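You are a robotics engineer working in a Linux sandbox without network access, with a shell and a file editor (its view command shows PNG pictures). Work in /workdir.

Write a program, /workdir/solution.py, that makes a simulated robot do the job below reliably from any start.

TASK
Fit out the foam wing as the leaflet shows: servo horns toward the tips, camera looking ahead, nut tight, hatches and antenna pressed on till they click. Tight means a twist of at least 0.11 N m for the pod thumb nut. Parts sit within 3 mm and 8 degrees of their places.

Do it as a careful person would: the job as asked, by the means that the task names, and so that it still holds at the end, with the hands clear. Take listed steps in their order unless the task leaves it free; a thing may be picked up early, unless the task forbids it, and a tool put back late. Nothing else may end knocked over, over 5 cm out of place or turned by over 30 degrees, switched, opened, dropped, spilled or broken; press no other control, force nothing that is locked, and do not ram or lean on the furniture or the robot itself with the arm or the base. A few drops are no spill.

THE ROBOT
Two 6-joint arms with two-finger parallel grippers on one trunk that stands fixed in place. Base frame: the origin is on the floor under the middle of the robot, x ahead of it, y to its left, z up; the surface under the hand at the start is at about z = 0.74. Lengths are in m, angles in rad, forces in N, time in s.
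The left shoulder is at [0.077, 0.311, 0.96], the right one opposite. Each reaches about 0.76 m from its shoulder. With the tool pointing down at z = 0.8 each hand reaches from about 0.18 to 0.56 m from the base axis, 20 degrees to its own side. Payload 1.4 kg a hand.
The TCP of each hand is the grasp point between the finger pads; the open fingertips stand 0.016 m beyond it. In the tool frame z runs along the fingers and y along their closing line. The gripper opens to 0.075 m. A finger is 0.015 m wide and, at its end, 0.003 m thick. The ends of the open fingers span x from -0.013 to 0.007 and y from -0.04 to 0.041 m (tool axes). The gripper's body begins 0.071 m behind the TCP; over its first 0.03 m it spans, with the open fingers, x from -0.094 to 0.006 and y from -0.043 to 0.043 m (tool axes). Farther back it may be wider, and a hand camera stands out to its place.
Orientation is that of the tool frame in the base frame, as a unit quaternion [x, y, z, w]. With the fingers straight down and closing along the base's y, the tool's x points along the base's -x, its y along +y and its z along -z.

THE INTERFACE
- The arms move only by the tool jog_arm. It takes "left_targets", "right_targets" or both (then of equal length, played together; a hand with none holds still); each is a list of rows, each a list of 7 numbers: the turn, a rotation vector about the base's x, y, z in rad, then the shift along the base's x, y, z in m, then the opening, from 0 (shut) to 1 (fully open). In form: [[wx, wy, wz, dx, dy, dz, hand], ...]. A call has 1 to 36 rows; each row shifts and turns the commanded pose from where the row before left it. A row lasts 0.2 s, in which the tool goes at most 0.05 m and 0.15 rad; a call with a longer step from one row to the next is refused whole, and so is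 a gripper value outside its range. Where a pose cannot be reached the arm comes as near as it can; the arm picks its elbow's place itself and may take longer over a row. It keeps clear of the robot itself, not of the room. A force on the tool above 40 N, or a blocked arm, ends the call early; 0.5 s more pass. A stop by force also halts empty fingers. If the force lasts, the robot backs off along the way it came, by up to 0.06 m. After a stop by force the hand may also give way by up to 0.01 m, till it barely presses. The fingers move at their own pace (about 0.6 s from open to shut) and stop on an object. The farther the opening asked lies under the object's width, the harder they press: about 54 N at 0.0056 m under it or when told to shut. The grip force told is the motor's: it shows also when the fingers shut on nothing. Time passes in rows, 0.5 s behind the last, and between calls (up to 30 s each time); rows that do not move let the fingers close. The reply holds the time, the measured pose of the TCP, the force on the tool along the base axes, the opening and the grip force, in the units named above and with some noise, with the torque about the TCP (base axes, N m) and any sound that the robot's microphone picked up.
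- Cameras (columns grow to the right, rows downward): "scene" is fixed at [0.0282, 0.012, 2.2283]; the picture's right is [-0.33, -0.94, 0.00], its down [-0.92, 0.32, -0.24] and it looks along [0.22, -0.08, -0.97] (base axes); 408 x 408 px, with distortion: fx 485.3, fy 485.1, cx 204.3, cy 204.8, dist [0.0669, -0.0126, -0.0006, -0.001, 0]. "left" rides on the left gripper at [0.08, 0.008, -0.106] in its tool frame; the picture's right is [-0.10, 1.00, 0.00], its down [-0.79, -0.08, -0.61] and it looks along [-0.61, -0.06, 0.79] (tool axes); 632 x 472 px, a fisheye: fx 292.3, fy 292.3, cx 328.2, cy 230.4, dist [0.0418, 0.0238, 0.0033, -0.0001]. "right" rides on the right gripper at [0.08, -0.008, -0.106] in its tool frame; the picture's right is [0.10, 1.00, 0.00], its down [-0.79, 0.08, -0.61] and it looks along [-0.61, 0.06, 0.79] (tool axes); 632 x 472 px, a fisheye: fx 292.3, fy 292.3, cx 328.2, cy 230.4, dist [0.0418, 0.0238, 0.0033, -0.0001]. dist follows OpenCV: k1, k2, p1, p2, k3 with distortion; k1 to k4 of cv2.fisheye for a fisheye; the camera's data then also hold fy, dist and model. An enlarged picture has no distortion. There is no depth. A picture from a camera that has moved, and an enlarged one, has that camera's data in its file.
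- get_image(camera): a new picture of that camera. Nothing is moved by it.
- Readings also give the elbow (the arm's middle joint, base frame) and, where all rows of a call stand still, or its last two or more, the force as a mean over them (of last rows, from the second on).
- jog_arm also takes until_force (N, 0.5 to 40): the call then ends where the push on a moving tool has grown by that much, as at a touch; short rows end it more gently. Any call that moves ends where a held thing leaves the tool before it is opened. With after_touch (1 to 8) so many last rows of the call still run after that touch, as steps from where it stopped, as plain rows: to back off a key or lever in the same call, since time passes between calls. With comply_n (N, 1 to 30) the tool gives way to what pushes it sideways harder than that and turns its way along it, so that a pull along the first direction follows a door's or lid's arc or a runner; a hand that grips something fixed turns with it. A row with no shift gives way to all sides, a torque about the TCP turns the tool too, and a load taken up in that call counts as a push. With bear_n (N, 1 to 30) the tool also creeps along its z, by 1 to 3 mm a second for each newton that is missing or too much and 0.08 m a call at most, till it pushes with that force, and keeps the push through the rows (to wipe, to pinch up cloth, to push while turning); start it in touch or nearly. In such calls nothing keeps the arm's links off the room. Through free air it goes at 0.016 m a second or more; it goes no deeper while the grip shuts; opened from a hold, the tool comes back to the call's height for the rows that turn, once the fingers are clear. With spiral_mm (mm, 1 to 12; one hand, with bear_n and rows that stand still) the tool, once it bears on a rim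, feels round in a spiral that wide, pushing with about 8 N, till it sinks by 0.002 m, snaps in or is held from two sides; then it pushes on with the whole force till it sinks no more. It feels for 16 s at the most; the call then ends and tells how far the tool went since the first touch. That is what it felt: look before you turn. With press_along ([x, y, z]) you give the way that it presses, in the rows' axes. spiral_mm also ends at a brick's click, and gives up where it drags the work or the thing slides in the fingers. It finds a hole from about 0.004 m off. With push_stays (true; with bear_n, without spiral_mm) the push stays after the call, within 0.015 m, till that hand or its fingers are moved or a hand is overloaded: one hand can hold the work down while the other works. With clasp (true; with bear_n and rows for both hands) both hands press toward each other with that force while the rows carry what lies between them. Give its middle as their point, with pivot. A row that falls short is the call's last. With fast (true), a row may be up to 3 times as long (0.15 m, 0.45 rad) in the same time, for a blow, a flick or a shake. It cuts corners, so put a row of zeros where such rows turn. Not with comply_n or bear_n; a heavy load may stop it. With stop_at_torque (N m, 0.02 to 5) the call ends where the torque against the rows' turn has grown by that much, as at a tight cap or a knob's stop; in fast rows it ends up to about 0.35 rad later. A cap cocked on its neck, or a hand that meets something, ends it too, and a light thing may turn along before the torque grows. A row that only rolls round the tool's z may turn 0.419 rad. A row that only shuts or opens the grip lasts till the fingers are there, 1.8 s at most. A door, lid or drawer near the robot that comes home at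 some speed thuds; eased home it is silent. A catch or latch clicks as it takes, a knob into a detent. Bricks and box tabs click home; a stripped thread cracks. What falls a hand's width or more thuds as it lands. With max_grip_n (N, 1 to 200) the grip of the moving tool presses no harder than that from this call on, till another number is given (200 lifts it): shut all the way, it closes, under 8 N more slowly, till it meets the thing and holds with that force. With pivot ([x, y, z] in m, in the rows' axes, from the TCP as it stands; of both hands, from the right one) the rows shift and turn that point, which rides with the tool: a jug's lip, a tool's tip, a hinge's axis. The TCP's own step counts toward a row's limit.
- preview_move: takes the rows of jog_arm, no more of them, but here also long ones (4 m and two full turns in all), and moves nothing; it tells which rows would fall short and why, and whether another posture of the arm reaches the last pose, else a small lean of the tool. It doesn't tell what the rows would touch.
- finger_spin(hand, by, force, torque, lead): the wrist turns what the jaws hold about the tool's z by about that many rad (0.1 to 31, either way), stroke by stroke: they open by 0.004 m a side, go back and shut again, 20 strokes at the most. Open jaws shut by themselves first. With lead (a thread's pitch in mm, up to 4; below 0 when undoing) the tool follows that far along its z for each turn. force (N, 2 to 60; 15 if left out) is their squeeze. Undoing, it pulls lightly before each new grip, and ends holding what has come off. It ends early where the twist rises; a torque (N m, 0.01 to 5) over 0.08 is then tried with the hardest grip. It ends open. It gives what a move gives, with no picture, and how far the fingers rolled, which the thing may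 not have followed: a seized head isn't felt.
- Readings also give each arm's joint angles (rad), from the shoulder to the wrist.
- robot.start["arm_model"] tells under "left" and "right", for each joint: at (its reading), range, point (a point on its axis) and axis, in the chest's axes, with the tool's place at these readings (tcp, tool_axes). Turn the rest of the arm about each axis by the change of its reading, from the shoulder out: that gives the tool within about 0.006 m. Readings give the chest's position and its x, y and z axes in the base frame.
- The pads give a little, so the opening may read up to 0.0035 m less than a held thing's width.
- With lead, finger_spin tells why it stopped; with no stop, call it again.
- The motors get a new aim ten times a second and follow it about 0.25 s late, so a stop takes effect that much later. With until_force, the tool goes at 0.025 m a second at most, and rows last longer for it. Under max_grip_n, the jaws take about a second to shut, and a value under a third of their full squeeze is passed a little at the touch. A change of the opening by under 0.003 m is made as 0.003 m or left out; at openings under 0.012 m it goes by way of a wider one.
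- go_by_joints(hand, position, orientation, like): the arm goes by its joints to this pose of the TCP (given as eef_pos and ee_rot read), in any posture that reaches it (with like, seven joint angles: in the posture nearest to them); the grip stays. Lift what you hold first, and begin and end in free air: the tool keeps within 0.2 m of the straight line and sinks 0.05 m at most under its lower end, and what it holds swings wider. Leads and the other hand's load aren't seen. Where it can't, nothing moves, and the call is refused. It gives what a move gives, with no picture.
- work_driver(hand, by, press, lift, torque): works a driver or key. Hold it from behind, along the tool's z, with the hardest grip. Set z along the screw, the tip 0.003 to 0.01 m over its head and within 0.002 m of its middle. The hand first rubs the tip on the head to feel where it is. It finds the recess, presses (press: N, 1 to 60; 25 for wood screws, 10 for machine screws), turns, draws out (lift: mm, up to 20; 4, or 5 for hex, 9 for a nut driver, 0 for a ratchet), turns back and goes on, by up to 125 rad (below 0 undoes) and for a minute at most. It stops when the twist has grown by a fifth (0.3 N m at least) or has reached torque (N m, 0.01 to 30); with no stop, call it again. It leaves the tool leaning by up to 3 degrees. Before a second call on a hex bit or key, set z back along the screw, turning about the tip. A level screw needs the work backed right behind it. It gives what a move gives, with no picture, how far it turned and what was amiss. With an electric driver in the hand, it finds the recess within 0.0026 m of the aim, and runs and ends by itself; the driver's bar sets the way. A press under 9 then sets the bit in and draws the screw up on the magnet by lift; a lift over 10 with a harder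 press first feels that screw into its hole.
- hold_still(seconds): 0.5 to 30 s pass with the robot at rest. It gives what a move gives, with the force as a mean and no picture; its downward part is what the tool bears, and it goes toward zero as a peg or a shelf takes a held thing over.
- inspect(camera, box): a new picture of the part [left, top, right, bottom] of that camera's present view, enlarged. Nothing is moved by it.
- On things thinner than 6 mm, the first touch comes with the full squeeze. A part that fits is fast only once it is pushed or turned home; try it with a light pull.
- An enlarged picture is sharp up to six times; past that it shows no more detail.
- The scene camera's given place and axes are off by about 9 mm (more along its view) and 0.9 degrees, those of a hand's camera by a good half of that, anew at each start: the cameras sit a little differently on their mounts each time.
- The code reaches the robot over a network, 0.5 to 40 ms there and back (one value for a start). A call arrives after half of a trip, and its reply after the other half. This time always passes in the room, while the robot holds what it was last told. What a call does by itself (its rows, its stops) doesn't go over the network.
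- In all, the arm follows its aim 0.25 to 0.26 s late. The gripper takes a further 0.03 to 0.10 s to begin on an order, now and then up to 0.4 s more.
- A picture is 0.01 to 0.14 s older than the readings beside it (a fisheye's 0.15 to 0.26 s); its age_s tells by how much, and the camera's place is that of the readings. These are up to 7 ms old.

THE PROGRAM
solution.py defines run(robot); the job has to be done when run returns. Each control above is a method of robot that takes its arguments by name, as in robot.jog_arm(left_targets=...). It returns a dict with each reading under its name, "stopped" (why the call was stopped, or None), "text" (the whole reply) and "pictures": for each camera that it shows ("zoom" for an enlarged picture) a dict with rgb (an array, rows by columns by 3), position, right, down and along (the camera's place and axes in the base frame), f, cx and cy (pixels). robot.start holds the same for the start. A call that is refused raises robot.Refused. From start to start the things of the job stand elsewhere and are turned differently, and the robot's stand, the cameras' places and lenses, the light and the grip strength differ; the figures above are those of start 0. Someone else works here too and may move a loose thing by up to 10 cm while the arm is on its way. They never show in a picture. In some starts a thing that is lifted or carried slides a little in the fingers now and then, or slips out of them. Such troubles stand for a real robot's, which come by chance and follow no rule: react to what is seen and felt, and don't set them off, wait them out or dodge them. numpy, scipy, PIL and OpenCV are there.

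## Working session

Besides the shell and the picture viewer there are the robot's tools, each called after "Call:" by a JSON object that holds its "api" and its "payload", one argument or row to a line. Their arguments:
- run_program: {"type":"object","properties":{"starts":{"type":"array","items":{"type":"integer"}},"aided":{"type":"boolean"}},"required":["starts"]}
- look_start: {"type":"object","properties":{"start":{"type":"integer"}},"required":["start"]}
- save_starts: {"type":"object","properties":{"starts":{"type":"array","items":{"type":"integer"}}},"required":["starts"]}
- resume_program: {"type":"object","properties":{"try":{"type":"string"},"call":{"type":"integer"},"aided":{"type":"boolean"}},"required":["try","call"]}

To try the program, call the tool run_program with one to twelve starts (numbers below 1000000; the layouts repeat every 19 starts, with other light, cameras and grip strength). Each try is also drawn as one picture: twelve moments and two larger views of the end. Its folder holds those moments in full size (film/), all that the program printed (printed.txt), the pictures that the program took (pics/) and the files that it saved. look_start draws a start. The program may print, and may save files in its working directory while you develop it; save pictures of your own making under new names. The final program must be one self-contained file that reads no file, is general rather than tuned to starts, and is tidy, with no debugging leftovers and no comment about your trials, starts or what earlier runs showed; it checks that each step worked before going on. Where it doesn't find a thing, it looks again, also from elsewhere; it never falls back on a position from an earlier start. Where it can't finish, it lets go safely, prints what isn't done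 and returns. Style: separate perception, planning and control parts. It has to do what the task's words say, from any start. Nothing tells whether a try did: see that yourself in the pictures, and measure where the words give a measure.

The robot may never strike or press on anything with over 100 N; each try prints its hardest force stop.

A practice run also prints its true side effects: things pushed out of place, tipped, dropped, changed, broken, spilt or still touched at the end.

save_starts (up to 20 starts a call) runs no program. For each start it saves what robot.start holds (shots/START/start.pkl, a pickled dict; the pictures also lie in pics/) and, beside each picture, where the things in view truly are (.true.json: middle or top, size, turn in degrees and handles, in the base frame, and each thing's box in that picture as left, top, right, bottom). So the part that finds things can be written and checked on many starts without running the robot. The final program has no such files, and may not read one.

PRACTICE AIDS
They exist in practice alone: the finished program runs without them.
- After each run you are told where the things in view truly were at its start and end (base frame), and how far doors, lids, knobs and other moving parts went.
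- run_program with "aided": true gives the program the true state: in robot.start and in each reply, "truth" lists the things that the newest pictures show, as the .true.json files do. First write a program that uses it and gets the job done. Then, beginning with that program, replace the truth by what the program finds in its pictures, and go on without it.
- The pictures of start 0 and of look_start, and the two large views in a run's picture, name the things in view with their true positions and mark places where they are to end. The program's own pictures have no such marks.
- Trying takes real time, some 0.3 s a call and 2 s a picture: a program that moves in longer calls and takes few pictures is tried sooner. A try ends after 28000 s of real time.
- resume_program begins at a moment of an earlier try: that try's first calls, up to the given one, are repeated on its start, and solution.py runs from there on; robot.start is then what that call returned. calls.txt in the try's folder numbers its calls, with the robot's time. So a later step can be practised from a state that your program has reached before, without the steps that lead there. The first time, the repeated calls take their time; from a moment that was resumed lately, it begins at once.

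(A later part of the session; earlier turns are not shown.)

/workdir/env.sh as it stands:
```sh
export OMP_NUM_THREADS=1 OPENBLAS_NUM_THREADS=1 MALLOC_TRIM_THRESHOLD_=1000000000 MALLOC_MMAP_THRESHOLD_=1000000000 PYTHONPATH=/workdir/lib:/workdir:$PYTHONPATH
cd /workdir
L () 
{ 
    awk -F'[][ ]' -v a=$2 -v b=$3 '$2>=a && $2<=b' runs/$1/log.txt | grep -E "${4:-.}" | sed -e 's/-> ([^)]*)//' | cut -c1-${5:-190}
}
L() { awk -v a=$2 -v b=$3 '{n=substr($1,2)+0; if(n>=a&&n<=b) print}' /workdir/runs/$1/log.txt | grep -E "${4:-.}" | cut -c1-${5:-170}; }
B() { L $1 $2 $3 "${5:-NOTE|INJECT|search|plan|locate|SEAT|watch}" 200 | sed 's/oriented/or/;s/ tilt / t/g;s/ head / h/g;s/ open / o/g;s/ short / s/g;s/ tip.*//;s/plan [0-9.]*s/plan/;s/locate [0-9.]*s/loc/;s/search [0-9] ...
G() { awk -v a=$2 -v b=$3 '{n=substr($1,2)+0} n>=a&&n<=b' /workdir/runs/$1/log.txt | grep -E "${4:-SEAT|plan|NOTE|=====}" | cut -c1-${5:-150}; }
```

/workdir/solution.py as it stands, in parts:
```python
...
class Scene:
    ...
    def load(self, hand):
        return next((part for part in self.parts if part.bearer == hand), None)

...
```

Call:
{"api": "run_program", "payload": {
  "starts": [1000,1001,1002,1003,1004,1005,1006,1007,1008,1009,1010,1011]
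}}

```text
start 1000: the program ran to its end; ended at 1002 s after 796 calls; force stops 0; side effects: none; picture: runs/038_start1000/film.png
truly, at the start (base frame, m): foam wing middle [0.43, -0.071, 0.758], turned -92.0 degrees; carbon spar middle [0.44, -0.351, 0.75], turned 2.0 degrees; wing battery middle [0.356, 0.32, 0.756], turned -90.0 degrees; radio receiver middle [0.312, 0.262, 0.751], turned 82.0 degrees; autopilot module middle [0.436, 0.32, 0.752], turned -90.0 degrees; motor driver middle [0.38, 0.26, 0.751], turned -90.0 degrees; wing camera middle [0.482, 0.274, 0.757], turned 175.0 degrees; satellite receiver middle [0.436, 0.258, 0.752], turned -90.0 degrees; video transmitter middle [0.494, 0.32, 0.755], turned -90.0 degrees; servo middle [0.34, 0.206, 0.756], turned -90.0 degrees; servo middle [0.396, 0.206, 0.756], turned -90.0 degrees; wing fin middle [0.471, 0.208, 0.783], turned -90.0 degrees; wing fin middle [0.553, 0.208, 0.783], turned -90.0 degrees; motor pod middle [0.548, 0.29, 0.759], turned -90.0 degrees; nose hatch middle [0.373, -0.414, 0.753], turned -88.0 degrees; tail hatch middle [0.485, -0.423, 0.752], turned -74.0 degrees
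truly, at the end (base frame, m): foam wing middle [0.36, -0.063, 0.758], turned -94.0 degrees; carbon spar middle [0.378, -0.064, 0.756], turned 86.0 degrees; wing camera middle [0.232, -0.054, 0.772], turned -94.0 degrees; satellite receiver middle [0.352, 0.009, 0.762], turned 86.0 degrees; video transmitter middle [0.343, -0.134, 0.764], turned -94.0 degrees; servo middle [0.413, -0.189, 0.758], turned -94.0 degrees; servo middle [0.429, 0.055, 0.758], turned 86.0 degrees; wing fin middle [0.432, -0.268, 0.782], turned -94.0 degrees; wing fin middle [0.458, 0.134, 0.782], turned -94.0 degrees; motor pod middle [0.488, -0.071, 0.782], turned -95.0 degrees; nose hatch middle [0.312, -0.059, 0.777], turned -94.0 degrees; tail hatch middle [0.417, -0.067, 0.775], turned -94.0 degrees; pod thumb nut middle [0.466, -0.07, 0.777], turned 110.0 degrees; stubby antenna middle [0.343, -0.134, 0.79], turned 126.0 degrees; hatch tray middle [0.435, -0.42, 0.746], turned -88.0 degrees; wing gear tray middle [0.444, 0.27, 0.749], turned -90.0 degrees
A step went wrong: the servo cannot be put in as it is held
The wing is fitted out.

start 1001: the program ran to its end; ended at 820 s after 622 calls; force stops 0; side effects: none; picture: runs/038_start1001/film.png
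truly, at the start (base frame, m): foam wing middle [0.342, -0.071, 0.758], turned -92.0 degrees; carbon spar middle [0.37, -0.376, 0.75], turned -10.0 degrees; wing battery middle [0.259, 0.317, 0.756], turned -91.0 degrees; radio receiver middle [0.239, 0.257, 0.751], turned -91.0 degrees; autopilot module middle [0.339, 0.316, 0.752], turned -91.0 degrees; motor driver middle [0.283, 0.256, 0.751], turned -91.0 degrees; wing camera middle [0.396, 0.253, 0.757], turned -91.0 degrees; satellite receiver middle [0.339, 0.254, 0.752], turned -91.0 degrees; video transmitter middle [0.397, 0.315, 0.755], turned -91.0 degrees; servo middle [0.242, 0.203, 0.756], turned -91.0 degrees; servo middle [0.296, 0.192, 0.756], turned 67.0 degrees; wing fin middle [0.373, 0.203, 0.783], turned -91.0 degrees; wing fin middle [0.455, 0.202, 0.783], turned -91.0 degrees; motor pod middle [0.451, 0.284, 0.759], turned -91.0 degrees; nose hatch middle [0.29, -0.423, 0.753], turned -100.0 degrees; tail hatch middle [0.416, -0.446, 0.752], turned -100.0 degrees
truly, at the end (base frame, m): foam wing middle [0.349, -0.061, 0.758], turned -93.0 degrees; carbon spar middle [0.366, -0.061, 0.756], turned 87.0 degrees; wing camera middle [0.22, -0.054, 0.772], turned -93.0 degrees; satellite receiver middle [0.339, 0.012, 0.762], turned 177.0 degrees; video transmitter middle [0.332, -0.132, 0.764], turned 87.0 degrees; servo middle [0.403, -0.185, 0.758], turned -93.0 degrees; servo middle [0.415, 0.058, 0.758], turned 87.0 degrees; wing fin middle [0.423, -0.267, 0.782], turned -94.0 degrees; wing fin middle [0.443, 0.137, 0.782], turned -93.0 degrees; motor pod middle [0.477, -0.067, 0.782], turned -94.0 degrees; nose hatch middle [0.3, -0.058, 0.777], turned -93.0 degrees; tail hatch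 middle [0.406, -0.063, 0.775], turned -93.0 degrees; pod thumb nut middle [0.455, -0.066, 0.777], turned 166.0 degrees; stubby antenna middle [0.332, -0.132, 0.79], turned 90.0 degrees; hatch tray middle [0.35, -0.442, 0.746], turned -100.0 degrees; wing gear tray middle [0.347, 0.265, 0.749], turned -91.0 degrees
The wing is fitted out.

start 1002: the program ran to its end; ended at 1116 s after 844 calls; force stops 0; side effects: none; picture: runs/038_start1002/film.png
truly, at the start (base frame, m): foam wing middle [0.294, -0.125, 0.758], turned -90.0 degrees; carbon spar middle [0.306, -0.405, 0.75], turned -2.0 degrees; wing battery middle [0.206, 0.27, 0.756], turned -90.0 degrees; radio receiver middle [0.186, 0.21, 0.751], turned -90.0 degrees; autopilot module middle [0.294, 0.282, 0.752], turned -59.0 degrees; motor driver middle [0.23, 0.21, 0.751], turned -90.0 degrees; wing camera middle [0.344, 0.208, 0.757], turned -90.0 degrees; satellite receiver middle [0.286, 0.208, 0.752], turned -90.0 degrees; video transmitter middle [0.344, 0.27, 0.755], turned -90.0 degrees; servo middle [0.206, 0.153, 0.756], turned 113.0 degrees; servo middle [0.246, 0.156, 0.756], turned -90.0 degrees; wing fin middle [0.321, 0.158, 0.783], turned -90.0 degrees; wing fin middle [0.403, 0.158, 0.783], turned -90.0 degrees; motor pod middle [0.398, 0.24, 0.759], turned -90.0 degrees; nose hatch middle [0.234, -0.462, 0.753], turned -92.0 degrees; tail hatch middle [0.362, -0.467, 0.752], turned -92.0 degrees
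truly, at the end (base frame, m): foam wing middle [0.349, -0.114, 0.758], turned -91.0 degrees; carbon spar middle [0.366, -0.113, 0.756], turned -91.0 degrees; video transmitter middle [0.334, -0.186, 0.764], turned -91.0 degrees; servo middle [0.41, 0.008, 0.758], turned 89.0 degrees; servo middle [0.408, -0.236, 0.758], turned -91.0 degrees; wing fin middle [0.431, -0.317, 0.782], turned -90.0 degrees; wing fin middle [0.435, 0.085, 0.782], turned -91.0 degrees; motor pod middle [0.476, -0.115, 0.782], turned -92.0 degrees; nose hatch middle [0.3, -0.113, 0.777], turned -91.0 degrees; tail hatch middle [0.406, -0.114, 0.775], turned -91.0 degrees; pod thumb nut middle [0.455, -0.115, 0.777], turned 35.0 degrees; stubby antenna middle [0.334, -0.186, 0.79], turned 145.0 degrees; hatch tray middle [0.296, -0.472, 0.746], turned -92.0 degrees; wing gear tray middle [0.319, 0.221, 0.749], turned -90.0 degrees; flying wing leaflet middle [0.583, -0.221, 0.873], turned -94.0 degrees
A step went wrong: the spar slipped out of the fingers
A step went wrong: the battery slipped out of the fingers
A step went wrong: the antenna slipped out of the fingers
The wing is fitted out.

start 1003: the program ran to its end; ended at 1241 s after 962 calls; force stops 0; side effects: none; picture: runs/038_start1003/film.png
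truly, at the start (base frame, m): foam wing middle [0.447, 0.011, 0.758], turned -90.0 degrees; carbon spar middle [0.452, -0.252, 0.75], turned 0.0 degrees; wing battery middle [0.35, 0.411, 0.756], turned -78.0 degrees; radio receiver middle [0.343, 0.348, 0.751], turned -78.0 degrees; autopilot module middle [0.429, 0.427, 0.752], turned -78.0 degrees; motor driver middle [0.512, 0.277, 0.747], turned 175.0 degrees; wing camera middle [0.498, 0.379, 0.757], turned -78.0 degrees; satellite receiver middle [0.442, 0.367, 0.752], turned -78.0 degrees; video transmitter middle [0.485, 0.44, 0.755], turned -78.0 degrees; servo middle [0.358, 0.296, 0.756], turned -78.0 degrees; servo middle [0.413, 0.308, 0.756], turned -78.0 degrees; wing fin middle [0.486, 0.325, 0.783], turned -78.0 degrees; wing fin middle [0.566, 0.342, 0.783], turned -78.0 degrees; motor pod middle [0.544, 0.421, 0.759], turned -78.0 degrees; nose hatch middle [0.382, -0.312, 0.753], turned -90.0 degrees; tail hatch middle [0.512, -0.352, 0.752], turned 127.0 degrees
truly, at the end (base frame, m): foam wing middle [0.332, 0.036, 0.758], turned -96.0 degrees; carbon spar middle [0.35, 0.033, 0.756], turned 84.0 degrees; wing camera middle [0.204, 0.049, 0.772], turned -96.0 degrees; satellite receiver middle [0.326, 0.108, 0.762], turned -96.0 degrees; video transmitter middle [0.312, -0.035, 0.764], turned 84.0 degrees; servo middle [0.381, -0.092, 0.758], turned -96.0 degrees; servo middle [0.405, 0.15, 0.758], turned 84.0 degrees; wing fin middle [0.395, -0.173, 0.782], turned -95.0 degrees; wing fin middle [0.437, 0.228, 0.782], turned -96.0 degrees; motor pod middle [0.459, 0.023, 0.782], turned -97.0 degrees; nose hatch middle [0.284, 0.041, 0.777], turned -96.0 degrees; tail hatch middle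 [0.389, 0.03, 0.775], turned 84.0 degrees; pod thumb nut middle [0.438, 0.025, 0.777], turned 106.0 degrees; stubby antenna middle [0.312, -0.035, 0.79], turned -8.0 degrees; wing gear tray middle [0.447, 0.38, 0.749], turned -78.0 degrees; hatch tray middle [0.444, -0.32, 0.746], turned -90.0 degrees
A step went wrong: the fingers did not close on the satellite
A step went wrong: the fin does not go in
The wing is fitted out.

start 1004: the program ran to its end; ended at 814 s after 636 calls; force stops 0; side effects: none; picture: runs/038_start1004/film.png
truly, at the start (base frame, m): foam wing middle [0.348, -0.11, 0.758], turned -89.0 degrees; carbon spar middle [0.384, -0.403, 0.75], turned -6.0 degrees; wing battery middle [0.26, 0.29, 0.756], turned -92.0 degrees; radio receiver middle [0.237, 0.231, 0.751], turned -92.0 degrees; autopilot module middle [0.326, 0.285, 0.752], turned 91.0 degrees; motor driver middle [0.281, 0.229, 0.751], turned -92.0 degrees; wing camera middle [0.395, 0.222, 0.757], turned -92.0 degrees; satellite receiver middle [0.337, 0.225, 0.752], turned -92.0 degrees; video transmitter middle [0.372, 0.275, 0.755], turned 147.0 degrees; servo middle [0.239, 0.177, 0.756], turned -92.0 degrees; servo middle [0.295, 0.175, 0.756], turned -92.0 degrees; wing fin middle [0.37, 0.173, 0.783], turned -92.0 degrees; wing fin middle [0.452, 0.17, 0.783], turned -92.0 degrees; motor pod middle [0.451, 0.252, 0.759], turned -92.0 degrees; nose hatch middle [0.308, -0.455, 0.753], turned -96.0 degrees; tail hatch middle [0.471, -0.47, 0.752], turned -173.0 degrees
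truly, at the end (base frame, m): foam wing middle [0.361, -0.101, 0.758], turned -89.0 degrees; carbon spar middle [0.378, -0.101, 0.756], turned 91.0 degrees; wing camera middle [0.232, -0.104, 0.772], turned -89.0 degrees; satellite receiver middle [0.346, -0.029, 0.762], turned -179.0 degrees; video transmitter middle [0.349, -0.174, 0.764], turned 91.0 degrees; servo middle [0.424, -0.222, 0.758], turned -89.0 degrees; servo middle [0.419, 0.022, 0.758], turned 91.0 degrees; wing fin middle [0.449, -0.3, 0.782], turned -89.0 degrees; wing fin middle [0.441, 0.103, 0.782], turned -89.0 degrees; motor pod middle [0.488, -0.099, 0.782], turned -90.0 degrees; nose hatch middle [0.312, -0.102, 0.777], turned -89.0 degrees; tail hatch middle [0.418, -0.1, 0.775], turned -89.0 degrees; pod thumb nut middle [0.467, -0.099, 0.777], turned -26.0 degrees; stubby antenna middle [0.349, -0.174, 0.79], turned 99.0 degrees; hatch tray middle [0.369, -0.469, 0.746], turned -96.0 degrees; wing gear tray middle [0.346, 0.237, 0.749], turned -92.0 degrees
A step went wrong: the fingers did not close on the nut
The wing is fitted out.

start 1005: the program ran to its end; ended at 933 s after 708 calls; force stops 0; side effects: none; picture: runs/038_start1005/film.png
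truly, at the start (base frame, m): foam wing middle [0.353, -0.169, 0.758], turned -89.0 degrees; carbon spar middle [0.385, -0.444, 0.75], turned -2.0 degrees; wing battery middle [0.256, 0.22, 0.756], turned -90.0 degrees; radio receiver middle [0.236, 0.16, 0.751], turned -90.0 degrees; autopilot module middle [0.336, 0.22, 0.752], turned -90.0 degrees; motor driver middle [0.284, 0.171, 0.751], turned 110.0 degrees; wing camera middle [0.38, 0.166, 0.757], turned 41.0 degrees; satellite receiver middle [0.336, 0.158, 0.752], turned -90.0 degrees; video transmitter middle [0.394, 0.22, 0.755], turned -90.0 degrees; servo middle [0.24, 0.106, 0.756], turned -90.0 degrees; servo middle [0.296, 0.106, 0.756], turned -90.0 degrees; wing fin middle [0.371, 0.108, 0.783], turned -90.0 degrees; wing fin middle [0.453, 0.108, 0.783], turned -90.0 degrees; motor pod middle [0.448, 0.19, 0.759], turned -90.0 degrees; nose hatch middle [0.314, -0.502, 0.753], turned -92.0 degrees; tail hatch middle [0.482, -0.561, 0.752], turned -77.0 degrees
truly, at the end (base frame, m): foam wing middle [0.355, -0.16, 0.758], turned -90.0 degrees; carbon spar middle [0.373, -0.16, 0.756], turned 90.0 degrees; wing camera middle [0.226, -0.16, 0.772], turned -89.0 degrees; satellite receiver middle [0.342, -0.088, 0.762], turned -90.0 degrees; video transmitter middle [0.342, -0.233, 0.764], turned -90.0 degrees; servo middle [0.416, -0.039, 0.758], turned 90.0 degrees; servo middle [0.416, -0.282, 0.758], turned -89.0 degrees; wing fin middle [0.439, -0.364, 0.782], turned -90.0 degrees; wing fin middle [0.44, 0.04, 0.782], turned -90.0 degrees; motor pod middle [0.483, -0.16, 0.782], turned -91.0 degrees; nose hatch middle [0.306, -0.16, 0.776], turned -90.0 degrees; tail hatch middle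 [0.412, -0.16, 0.775], turned -90.0 degrees; pod thumb nut middle [0.461, -0.16, 0.777], turned -49.0 degrees; stubby antenna middle [0.342, -0.233, 0.79], turned 95.0 degrees; hatch tray middle [0.375, -0.511, 0.746], turned -91.0 degrees; wing gear tray middle [0.344, 0.17, 0.749], turned -90.0 degrees
The wing is fitted out.

start 1006: the program ran to its end; ended at 898 s after 689 calls; force stops 0; side effects: none; picture: runs/038_start1006/film.png
truly, at the start (base frame, m): foam wing middle [0.336, 0.031, 0.758], turned -92.0 degrees; carbon spar middle [0.333, -0.238, 0.75], turned -1.0 degrees; wing battery middle [0.267, 0.445, 0.756], turned -97.0 degrees; radio receiver middle [0.24, 0.388, 0.751], turned -97.0 degrees; autopilot module middle [0.336, 0.436, 0.752], turned -13.0 degrees; motor driver middle [0.284, 0.382, 0.751], turned -97.0 degrees; wing camera middle [0.396, 0.367, 0.757], turned -97.0 degrees; satellite receiver middle [0.339, 0.374, 0.752], turned -97.0 degrees; video transmitter middle [0.404, 0.428, 0.755], turned -97.0 degrees; servo middle [0.225, 0.334, 0.756], turned -104.0 degrees; servo middle [0.293, 0.327, 0.756], turned -97.0 degrees; wing fin middle [0.368, 0.32, 0.783], turned -97.0 degrees; wing fin middle [0.45, 0.31, 0.783], turned -97.0 degrees; motor pod middle [0.454, 0.392, 0.759], turned -97.0 degrees; nose hatch middle [0.262, -0.297, 0.753], turned -91.0 degrees; tail hatch middle [0.39, -0.299, 0.752], turned -91.0 degrees
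truly, at the end (base frame, m): foam wing middle [0.341, 0.046, 0.758], turned -93.0 degrees; carbon spar middle [0.359, 0.045, 0.756], turned 87.0 degrees; wing camera middle [0.212, 0.052, 0.772], turned -93.0 degrees; satellite receiver middle [0.331, 0.118, 0.762], turned 177.0 degrees; video transmitter middle [0.325, -0.025, 0.764], turned 87.0 degrees; servo middle [0.407, 0.165, 0.758], turned 87.0 degrees; servo middle [0.396, -0.079, 0.758], turned -92.0 degrees; wing fin middle [0.435, 0.244, 0.782], turned -92.0 degrees; wing fin middle [0.416, -0.162, 0.782], turned -93.0 degrees; motor pod middle [0.469, 0.04, 0.782], turned -92.0 degrees; nose hatch middle [0.292, 0.048, 0.777], turned -93.0 degrees; tail hatch middle [0.398, 0.043, 0.775], turned -93.0 degrees; pod thumb nut middle [0.447, 0.041, 0.777], turned 133.0 degrees; stubby antenna middle [0.325, -0.025, 0.79], turned 100.0 degrees; wing gear tray middle [0.349, 0.384, 0.749], turned -97.0 degrees; hatch tray middle [0.324, -0.306, 0.746], turned -91.0 degrees
The wing is fitted out.

start 1007: the program ran to its end; ended at 1040 s after 770 calls; force stops 0; side effects: none; picture: runs/038_start1007/film.png
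truly, at the start (base frame, m): foam wing middle [0.391, -0.112, 0.758], turned -89.0 degrees; carbon spar middle [0.407, -0.395, 0.75], turned -2.0 degrees; wing battery middle [0.315, 0.284, 0.756], turned -93.0 degrees; radio receiver middle [0.283, 0.213, 0.751], turned 99.0 degrees; autopilot module middle [0.394, 0.28, 0.752], turned -93.0 degrees; motor driver middle [0.335, 0.223, 0.751], turned -93.0 degrees; wing camera middle [0.449, 0.215, 0.757], turned -93.0 degrees; satellite receiver middle [0.391, 0.218, 0.752], turned -93.0 degrees; video transmitter middle [0.452, 0.277, 0.755], turned -93.0 degrees; servo middle [0.293, 0.171, 0.756], turned -93.0 degrees; servo middle [0.349, 0.168, 0.756], turned -93.0 degrees; wing fin middle [0.424, 0.166, 0.783], turned -93.0 degrees; wing fin middle [0.505, 0.162, 0.783], turned -93.0 degrees; motor pod middle [0.505, 0.244, 0.759], turned -93.0 degrees; nose hatch middle [0.334, -0.452, 0.753], turned -92.0 degrees; tail hatch middle [0.462, -0.457, 0.752], turned -92.0 degrees
truly, at the end (base frame, m): foam wing middle [0.386, -0.098, 0.758], turned -90.0 degrees; carbon spar middle [0.404, -0.098, 0.756], turned 90.0 degrees; wing camera middle [0.257, -0.097, 0.772], turned -90.0 degrees; video transmitter middle [0.373, -0.17, 0.764], turned -90.0 degrees; servo middle [0.447, 0.024, 0.758], turned 90.0 degrees; servo middle [0.447, -0.22, 0.758], turned -90.0 degrees; wing fin middle [0.471, 0.105, 0.782], turned -89.0 degrees; wing fin middle [0.471, -0.298, 0.782], turned -90.0 degrees; motor pod middle [0.514, -0.098, 0.782], turned -91.0 degrees; nose hatch middle [0.337, -0.098, 0.777], turned -90.0 degrees; tail hatch middle [0.443, -0.098, 0.775], turned -90.0 degrees; pod thumb nut middle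 [0.492, -0.098, 0.777], turned -16.0 degrees; stubby antenna middle [0.373, -0.17, 0.79], turned 103.0 degrees; hatch tray middle [0.396, -0.462, 0.746], turned -92.0 degrees; wing gear tray middle [0.4, 0.229, 0.749], turned -93.0 degrees
A step went wrong: the motor driver slipped out of the fingers
A step went wrong: the satellite slipped out of the fingers
The wing is fitted out.

start 1008: the program ran to its end; ended at 1007 s after 809 calls; force stops 0; side effects: none; picture: runs/038_start1008/film.png
truly, at the start (base frame, m): foam wing middle [0.381, -0.07, 0.758], turned -89.0 degrees; carbon spar middle [0.389, -0.355, 0.75], turned -3.0 degrees; wing battery middle [0.305, 0.315, 0.756], turned -88.0 degrees; radio receiver middle [0.287, 0.254, 0.751], turned -88.0 degrees; autopilot module middle [0.385, 0.319, 0.752], turned -88.0 degrees; motor driver middle [0.331, 0.256, 0.751], turned -88.0 degrees; wing camera middle [0.431, 0.266, 0.757], turned -174.0 degrees; satellite receiver middle [0.387, 0.257, 0.752], turned -88.0 degrees; video transmitter middle [0.442, 0.321, 0.755], turned -88.0 degrees; servo middle [0.293, 0.201, 0.756], turned -88.0 degrees; servo middle [0.349, 0.203, 0.756], turned -88.0 degrees; wing fin middle [0.424, 0.208, 0.783], turned -88.0 degrees; wing fin middle [0.506, 0.212, 0.783], turned -88.0 degrees; motor pod middle [0.498, 0.293, 0.759], turned -88.0 degrees; nose hatch middle [0.38, -0.42, 0.753], turned 83.0 degrees; tail hatch middle [0.489, -0.462, 0.752], turned -18.0 degrees
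truly, at the end (base frame, m): foam wing middle [0.362, -0.061, 0.758], turned -90.0 degrees; carbon spar middle [0.38, -0.062, 0.756], turned 90.0 degrees; wing camera middle [0.233, -0.06, 0.772], turned -90.0 degrees; satellite receiver middle [0.349, 0.011, 0.762], turned 180.0 degrees; video transmitter middle [0.349, -0.134, 0.764], turned -90.0 degrees; servo middle [0.422, -0.183, 0.758], turned -90.0 degrees; servo middle [0.423, 0.06, 0.758], turned 90.0 degrees; wing fin middle [0.446, -0.263, 0.782], turned -90.0 degrees; wing fin middle [0.448, 0.14, 0.782], turned -90.0 degrees; motor pod middle [0.49, -0.062, 0.782], turned -92.0 degrees; nose hatch middle [0.313, -0.061, 0.777], turned 90.0 degrees; tail hatch middle [0.419, -0.062, 0.775], turned -91.0 degrees; pod thumb nut middle [0.468, -0.062, 0.777], turned 57.0 degrees; stubby antenna middle [0.349, -0.134, 0.79], turned 89.0 degrees; hatch tray middle [0.378, -0.423, 0.746], turned -93.0 degrees; wing gear tray middle [0.395, 0.268, 0.749], turned -88.0 degrees
The wing is fitted out.

start 1009: the program ran to its end; ended at 1080 s after 851 calls; force stops 0; side effects: none; picture: runs/038_start1009/film.png
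truly, at the start (base frame, m): foam wing middle [0.433, -0.173, 0.758], turned -85.0 degrees; carbon spar middle [0.452, -0.452, 0.75], turned 0.0 degrees; wing battery middle [0.356, 0.22, 0.756], turned -90.0 degrees; radio receiver middle [0.336, 0.16, 0.751], turned -90.0 degrees; autopilot module middle [0.436, 0.22, 0.752], turned -90.0 degrees; motor driver middle [0.38, 0.16, 0.751], turned -90.0 degrees; wing camera middle [0.483, 0.162, 0.757], turned 176.0 degrees; satellite receiver middle [0.421, 0.169, 0.752], turned 163.0 degrees; video transmitter middle [0.494, 0.22, 0.755], turned -90.0 degrees; servo middle [0.34, 0.106, 0.756], turned -90.0 degrees; servo middle [0.396, 0.106, 0.756], turned -90.0 degrees; wing fin middle [0.471, 0.108, 0.783], turned -90.0 degrees; wing fin middle [0.553, 0.108, 0.783], turned -90.0 degrees; motor pod middle [0.548, 0.19, 0.759], turned -90.0 degrees; nose hatch middle [0.382, -0.512, 0.753], turned -90.0 degrees; tail hatch middle [0.492, -0.512, 0.752], turned 68.0 degrees
truly, at the end (base frame, m): foam wing middle [0.394, -0.164, 0.758], turned -92.0 degrees; carbon spar middle [0.411, -0.165, 0.756], turned 88.0 degrees; wing camera middle [0.265, -0.161, 0.772], turned -92.0 degrees; satellite receiver middle [0.383, -0.092, 0.762], turned 88.0 degrees; video transmitter middle [0.378, -0.236, 0.764], turned -92.0 degrees; servo middle [0.451, -0.288, 0.758], turned -92.0 degrees; servo middle [0.458, -0.044, 0.758], turned 88.0 degrees; wing fin middle [0.472, -0.368, 0.782], turned -92.0 degrees; wing fin middle [0.484, 0.035, 0.782], turned -91.0 degrees; motor pod middle [0.522, -0.168, 0.782], turned -93.0 degrees; nose hatch middle [0.345, -0.163, 0.777], turned -92.0 degrees; tail hatch middle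 [0.451, -0.166, 0.775], turned 87.0 degrees; pod thumb nut middle [0.5, -0.168, 0.777], turned -139.0 degrees; stubby antenna middle [0.378, -0.236, 0.79], turned 137.0 degrees; hatch tray middle [0.444, -0.518, 0.746], turned -90.0 degrees; wing gear tray middle [0.444, 0.17, 0.749], turned -90.0 degrees
A step went wrong: the battery does not go in
The wing is fitted out.

start 1010: the program ran to its end; ended at 354 s after 253 calls; force stops 0; side effects: none; picture: runs/038_start1010/film.png
truly, at the start (base frame, m): foam wing middle [0.446, -0.122, 0.758], turned -94.0 degrees; carbon spar middle [0.455, -0.425, 0.75], turned 11.0 degrees; wing battery middle [0.354, 0.285, 0.756], turned 79.0 degrees; radio receiver middle [0.336, 0.21, 0.751], turned -90.0 degrees; autopilot module middle [0.428, 0.205, 0.752], turned -14.0 degrees; motor driver middle [0.484, 0.196, 0.751], turned -60.0 degrees; wing camera middle [0.536, 0.205, 0.757], turned -113.0 degrees; satellite receiver middle [0.32, 0.162, 0.752], turned 163.0 degrees; video transmitter middle [0.479, 0.287, 0.755], turned 8.0 degrees; servo middle [0.374, 0.215, 0.756], turned -38.0 degrees; servo middle [0.379, 0.17, 0.756], turned -120.0 degrees; wing fin middle [0.471, 0.158, 0.783], turned -90.0 degrees; wing fin middle [0.553, 0.158, 0.783], turned -90.0 degrees; motor pod middle [0.744, 0.179, 0.755], turned -72.0 degrees; nose hatch middle [0.398, -0.497, 0.753], turned -79.0 degrees; tail hatch middle [0.523, -0.473, 0.752], turned -79.0 degrees
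truly, at the end (base frame, m): foam wing middle [0.38, -0.125, 0.758], turned -90.0 degrees; carbon spar middle [0.465, -0.468, 0.75], turned 9.0 degrees; wing battery middle [0.354, 0.285, 0.756], turned 79.0 degrees; radio receiver middle [0.336, 0.21, 0.751], turned -90.0 degrees; autopilot module middle [0.428, 0.205, 0.752], turned -14.0 degrees; motor driver middle [0.484, 0.196, 0.751], turned -60.0 degrees; wing camera middle [0.536, 0.205, 0.757], turned -113.0 degrees; satellite receiver middle [0.32, 0.162, 0.752], turned 163.0 degrees; video transmitter middle [0.479, 0.287, 0.755], turned 8.0 degrees; servo middle [0.374, 0.215, 0.756], turned -38.0 degrees; servo middle [0.379, 0.17, 0.756], turned -120.0 degrees; wing fin middle [0.471, 0.158, 0.783], turned -90.0 degrees; wing fin middle [0.553, 0.158, 0.783], turned -90.0 degrees; motor pod middle [0.744, 0.179, 0.755], turned -72.0 degrees; nose hatch middle [0.405, -0.534, 0.753], turned -81.0 degrees; tail hatch middle [0.53, -0.513, 0.752], turned -81.0 degrees
A step went wrong: the fingers did not close on the spar
A step went wrong: the fingers did not close on the spar
A step went wrong: the fingers did not close on the spar
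A step went wrong: the fingers did not close on the spar
A step went wrong: the fingers did not close on the spar
A step went wrong: the fingers did not close on the spar
A step went wrong: the fingers did not close on the spar
A step went wrong: the fingers did not close on the spar
A step went wrong: the fingers did not close on the spar
A step went wrong: the fingers did not close on the spar
A step went wrong: the fingers did not close on the spar
A step went wrong: the fingers did not close on the spar
A step went wrong: the fingers did not close on the spar
A step went wrong: the fingers did not close on the spar
A step went wrong: the fingers did not close on the spar
A step went wrong: the fingers did not close on the spar
A step went wrong: the fingers did not close on the spar
A step went wrong: the fingers did not close on the spar
A step went wrong: the fingers did not close on the spar
A step went wrong: the fingers did not close on the spar
A step went wrong: the fingers did not close on the spar
A step went wrong: the fingers did not close on the spar
Not done: spar, left servo, right servo, battery, autopilot, radio receiver, motor driver, video transmitter, satellite receiver, motor pod, thumb nut, tail hatch, nose hatch, antenna, camera, right fin, left fin

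start 1011: the program ran to its end; ended at 1430 s after 1098 calls; force stops 0; side effects: none; picture: runs/038_start1011/film.png
truly, at the start (base frame, m): foam wing middle [0.413, -0.072, 0.758], turned -88.0 degrees; carbon spar middle [0.417, -0.386, 0.75], turned -3.0 degrees; wing battery middle [0.306, 0.32, 0.756], turned -90.0 degrees; radio receiver middle [0.287, 0.274, 0.751], turned -71.0 degrees; autopilot module middle [0.329, 0.265, 0.752], turned -76.0 degrees; motor driver middle [0.214, 0.228, 0.747], turned 89.0 degrees; wing camera middle [0.444, 0.258, 0.757], turned -90.0 degrees; satellite receiver middle [0.386, 0.258, 0.752], turned -90.0 degrees; video transmitter middle [0.444, 0.32, 0.755], turned -90.0 degrees; servo middle [0.279, 0.198, 0.756], turned -179.0 degrees; servo middle [0.346, 0.206, 0.756], turned -90.0 degrees; wing fin middle [0.421, 0.208, 0.783], turned -90.0 degrees; wing fin middle [0.503, 0.208, 0.783], turned -90.0 degrees; motor pod middle [0.498, 0.29, 0.759], turned -90.0 degrees; nose hatch middle [0.328, -0.469, 0.753], turned 157.0 degrees; tail hatch middle [0.458, -0.45, 0.752], turned 76.0 degrees
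truly, at the end (base frame, m): foam wing middle [0.339, -0.076, 0.758], turned -91.0 degrees; carbon spar middle [0.357, -0.077, 0.756], turned 89.0 degrees; wing camera middle [0.21, -0.074, 0.772], turned -91.0 degrees; video transmitter middle [0.325, -0.148, 0.764], turned 88.0 degrees; servo middle [0.401, 0.045, 0.758], turned 89.0 degrees; servo middle [0.399, -0.2, 0.758], turned -91.0 degrees; wing fin middle [0.42, -0.28, 0.782], turned -92.0 degrees; wing fin middle [0.425, 0.125, 0.782], turned -91.0 degrees; motor pod middle [0.467, -0.078, 0.782], turned -92.0 degrees; nose hatch middle [0.29, -0.076, 0.777], turned 89.0 degrees; tail hatch middle [0.396, -0.077, 0.777], turned 90.0 degrees; pod thumb nut middle [0.445, -0.078, 0.777], turned -130.0 degrees; stubby antenna middle [0.325, -0.148, 0.79], turned 99.0 degrees; hatch tray middle [0.405, -0.454, 0.746], turned -93.0 degrees; wing gear tray middle [0.393, 0.269, 0.749], turned -90.0 degrees
A step went wrong: the servo cannot be put in as it is held
A step went wrong: the motor driver cannot be put in as it is held
A step went wrong: the tail hatch does not go in
Not done: tail hatch, nose hatch, antenna
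```

```bash
cd /workdir; source env.sh; cp -r src src_038; cp solution.py solution_038.py; ls runs/038_start1010 runs/038_start1010/pics | head -30; ls runs/038_start1010/pics | wc -l; python3 - <<'EOT'
import json,glob
for s in (1002,1010,1011): print(s,s%19)
for f in glob.glob('/workdir/shots/14/pics/*scene*.true.json'):
    for t in json.load(open(f)) if isinstance(json.load(open(f)),list) else json.load(open(f))['things']:
        if 'leaflet' in t['name']: print(t)
EOT
```

```text
runs/038_start1010:
calls.txt
film
film.png
pics
printed.txt
solution.py

runs/038_start1010/pics:
000_left.json
000_left.png
000_right.json
000_right.png
000_scene.json
000_scene.png
004_left.json
004_left.png
005_zoom.json
005_zoom.png
007_left.json
007_left.png
009_zoom.json
009_zoom.png
010_zoom.json
010_zoom.png
014_right.json
014_right.png
015_zoom.json
015_zoom.png
018_right.json
126
1002 14
1010 3
1011 4
```

View /workdir/runs/038_start1002/film.png

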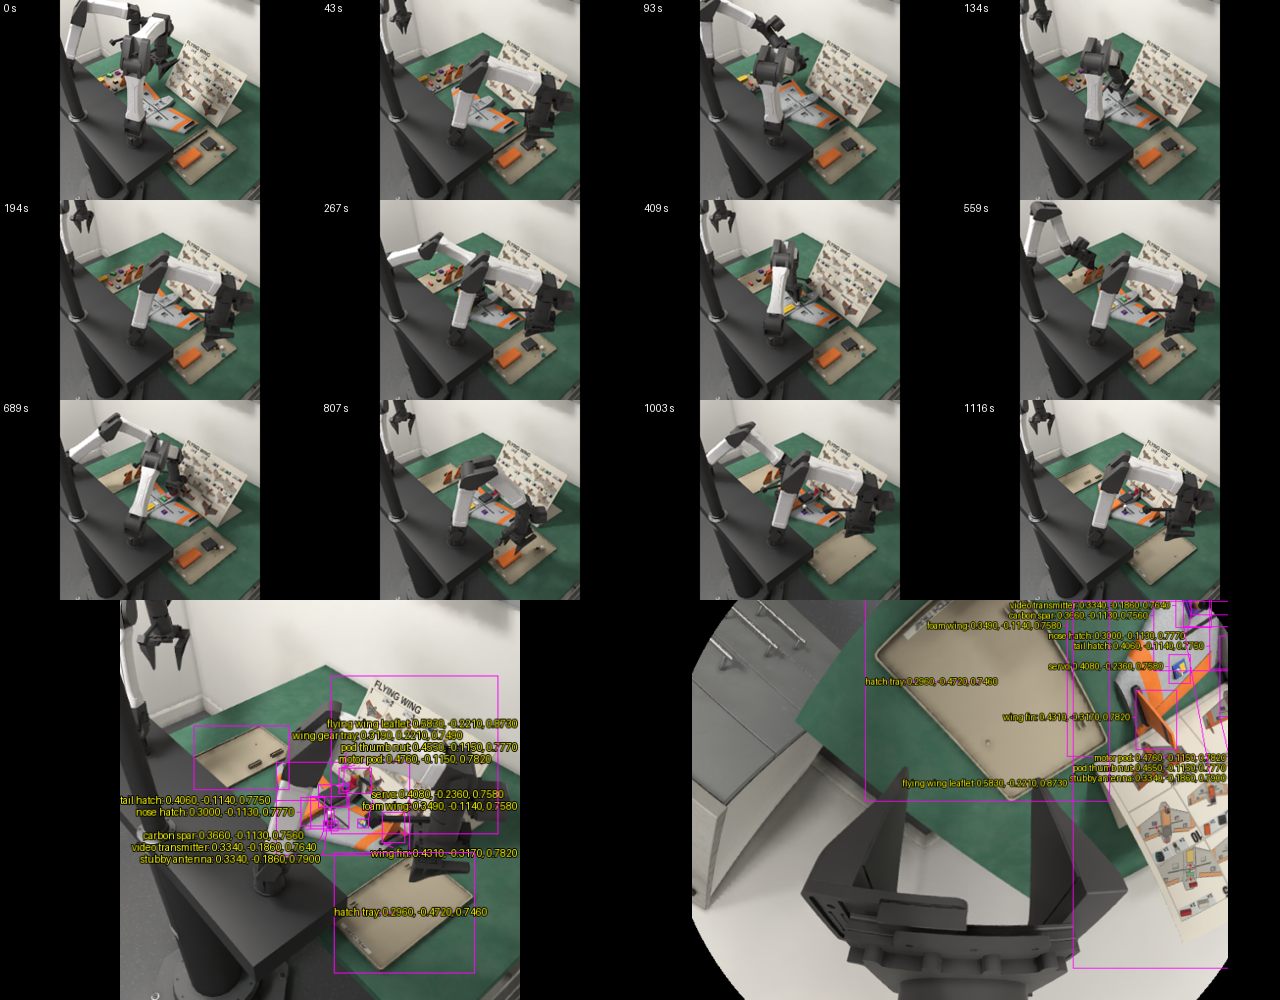

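```bash
cd /workdir; source env.sh; ls runs/038_start1002/film; python3 - <<'EOT'
import json,glob,cv2,numpy as np
fs=sorted(glob.glob('/workdir/runs/038_start1002/film/*.png'))
ims=[cv2.imread(f) for f in fs[:12]]
print(ims[0].shape)
c=lambda im: cv2.resize(im[int(.12*im.shape[0]):int(.7*im.shape[0]),int(.45*im.shape[1]):],None,fx=1.4,fy=1.4)
cv2.imwrite('/workdir/v/a.png',np.vstack([np.hstack([c(ims[i]) for i in r]) for r in ((0,2,4,6),(8,9,10,11))]))
d=json.load(open(glob.glob('/workdir/shots/14/pics/*scene*.true.json')[0]))
print(type(d), [t['name'] for t in (d if isinstance(d,list) else d.get('things',[]))][:30])
EOT
grep -n "LEAFLET" src/*.py | cut -c1-170
```

```text
00_0s.png
01_43s.png
02_93s.png
03_134s.png
04_194s.png
05_267s.png
06_409s.png
07_559s.png
08_689s.png
09_807s.png
10_1003s.png
11_1116s.png
(400, 640, 3)
<class 'dict'> ['foam wing', 'carbon spar', 'wing battery', 'radio receiver', 'autopilot module', 'motor driver', 'wing camera', 'satellite receiver', 'video transmitter', 'servo', 'servo', 'wing fin', 'wing fin', 'motor pod', 'nose hatch', 'tail hatch']
src/c_catalogue.py:278:LEAFLET = make_leaflet()
src/e_search.py:61:LEAFLET_STEPS = np.array(list(itertools.product(range(160, 287, 7), range(-156, 157, 12), range(-27, 28, 3))))
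src/e_search.py:62:LEAFLET_PLACES = np.array([shift(x, y, 0) @ turn(Z, yaw * DEG) for x, y, yaw in LEAFLET_STEPS])     # in the wing's frame
src/e_search.py:126:        colours, shown = view.colours(carried(wing @ LEAFLET_PLACES, points))
src/g_scene.py:113:        self.leaflet_votes = -np.sum(((LEAFLET_STEPS - (205, 0, 0)) / (30, 100, 15)) ** 2, 1)
src/g_scene.py:170:        return things + ([(LEAFLET, self.leaflet)] if self.leaflet is not None else [])
src/g_scene.py:246:            self.leaflet = self.wing @ LEAFLET_PLACES[self.leaflet_votes.argmax()]
src/g_scene.py:420:        rest = view.behind(others + ([(LEAFLET, self.leaflet)] if self.leaflet is not None else []))
```

View /workdir/v/a.png

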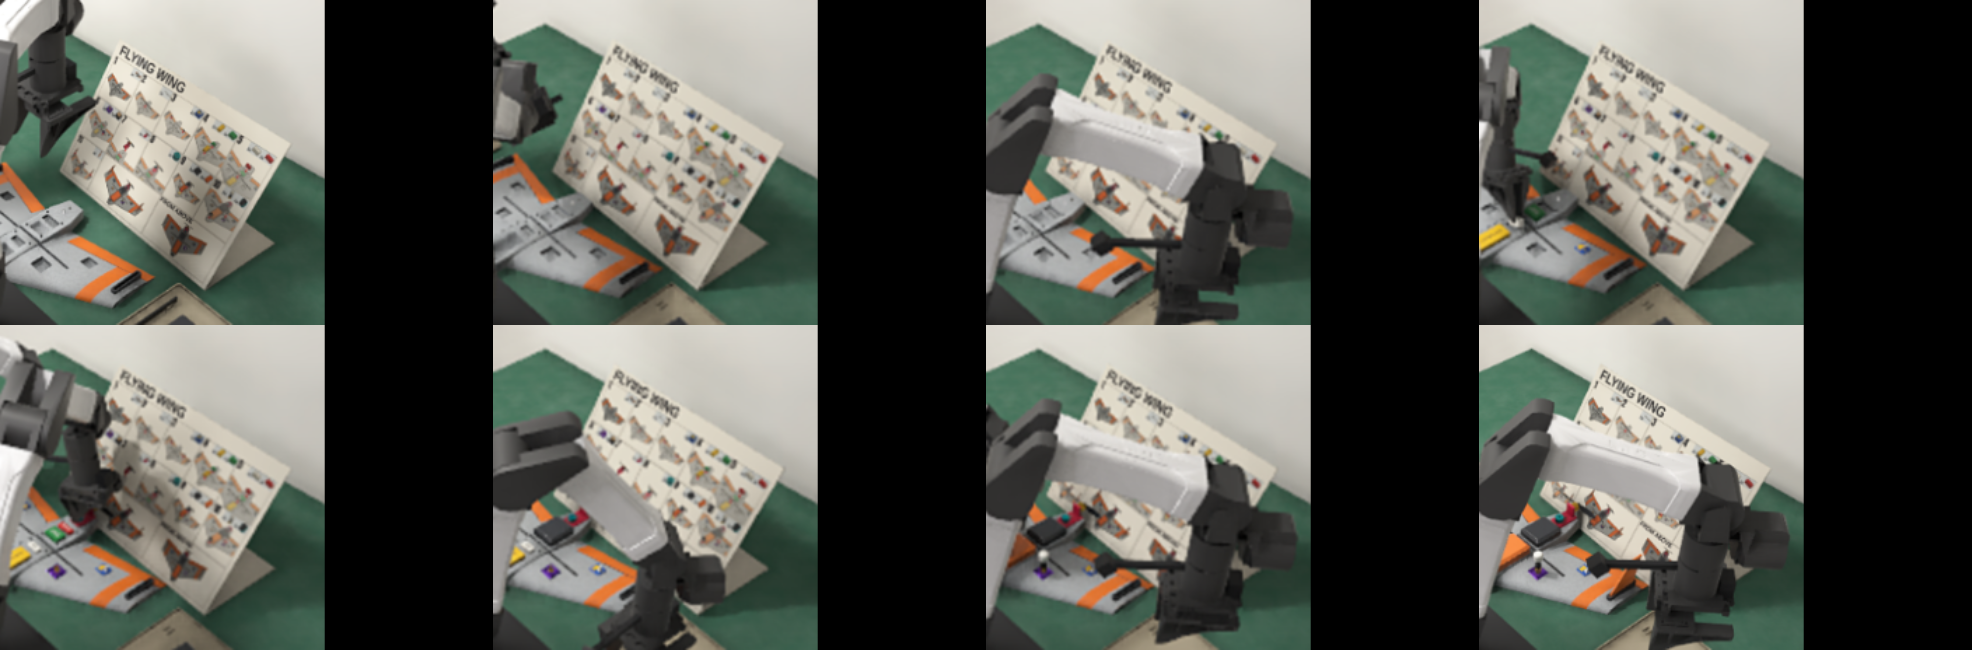

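```bash
cd /workdir; source env.sh; ls runs/038_start1010/pics/*.png | sed 's/.*\///' | tr '\n' ' '; cat > show3.py <<'EOT'
import sys,glob,cv2,numpy as np
size=int(sys.argv[1]); ims=[]
for a in sys.argv[2:]:
    run,calls=a.split(':'); r,s=run.split('_')
    for c in calls.split(','):
        f=glob.glob(f'/workdir/runs/{r}_start{s}/pics/{int(c):03d}_*.png')[0]; im=cv2.imread(f)
        k=size/max(im.shape[:2]); im=cv2.resize(im,None,fx=k,fy=k,interpolation=cv2.INTER_AREA); im=np.pad(im,((0,size-im.shape[0]),(0,size-im.shape[1]),(0,0)))
        cv2.putText(im,f'{s}:{c}',(4,16),0,0.5,(0,255,255),1); ims.append(im)
n=min(len(ims),max(1,1600//size))
while len(ims)%n: ims.append(ims[0]*0)
cv2.imwrite('/workdir/v/a.png',np.vstack([np.hstack(ims[i:i+n]) for i in range(0,len(ims),n)]))
EOT
sed -n 20,75p runs/038_start1010/calls.txt | awk '{printf "%s:%s:%s ",$1,$2,substr($4,1,3)}'
```

```text
000_left.png 000_right.png 000_scene.png 004_left.png 005_zoom.png 007_left.png 009_zoom.png 010_zoom.png 014_right.png 015_zoom.png 018_right.png 019_zoom.png 020_zoom.png 023_right.png 033_right.png 036_right.png 037_zoom.png 039_right.png 040_zoom.png 051_right.png 052_zoom.png 055_right.png 056_zoom.png 067_right.png 068_zoom.png 078_right.png 079_zoom.png 089_right.png 090_zoom.png 101_right.png 102_zoom.png 111_right.png 112_zoom.png 122_right.png 123_zoom.png 134_right.png 135_zoom.png 149_right.png 150_zoom.png 159_right.png 160_zoom.png 169_right.png 170_zoom.png 179_right.png 180_zoom.png 189_right.png 190_zoom.png 202_right.png 204_zoom.png 216_right.png 217_zoom.png 226_right.png 227_zoom.png 236_right.png 237_zoom.png 247_right.png 248_zoom.png 260_right.png 261_zoom.png 270_right.png 271_zoom.png 280_right.png 281_zoom.png 20:40.7:jog 21:41.6:jog 22:42.3:jog 23:43.9:jog 24:45.8:jog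 25:46.7:jog 26:48.0:jog 27:48.4:get 28:51.9:jog 29:52.3:get 30:52.3:ins 31:54.9:jog 32:55.3:get 33:55.3:ins 34:57.5:jog 35:58.7:jog 36:59.6:jog 37:60.3:jog 38:61.0:jog 39:62.0:jog 40:63.3:jog 41:67.1:jog 42:67.4:get 43:67.5:ins 44:73.1:jog 45:73.4:get 46:73.5:ins 47:75.8:jog 48:76.7:jog 49:77.6:jog 50:78.3:jog 51:79.2:jog 52:80.2:jog 53:81.5:jog 54:86.1:jog 55:86.5:get 56:86.5:ins 57:89.0:jog 58:90.1:jog 59:91.1:jog 60:92.0:jog 61:92.9:jog 62:94.2:jog 63:98.7:jog 64:99.1:get 65:99.1:ins 66:101.6:jog 67:102.5:jog 68:103.4:jog 69:104.4:jog 70:105.3:jog 71:106.6:jog 72:111.3:jog 73:111.6:get 74:111.6:ins 75:113.9:jog 
```

```bash
cd /workdir; source env.sh; python3 show3.py 520 038_1010:18,36,39,40,51,52,55,56,67
```

```text
(no output)
```

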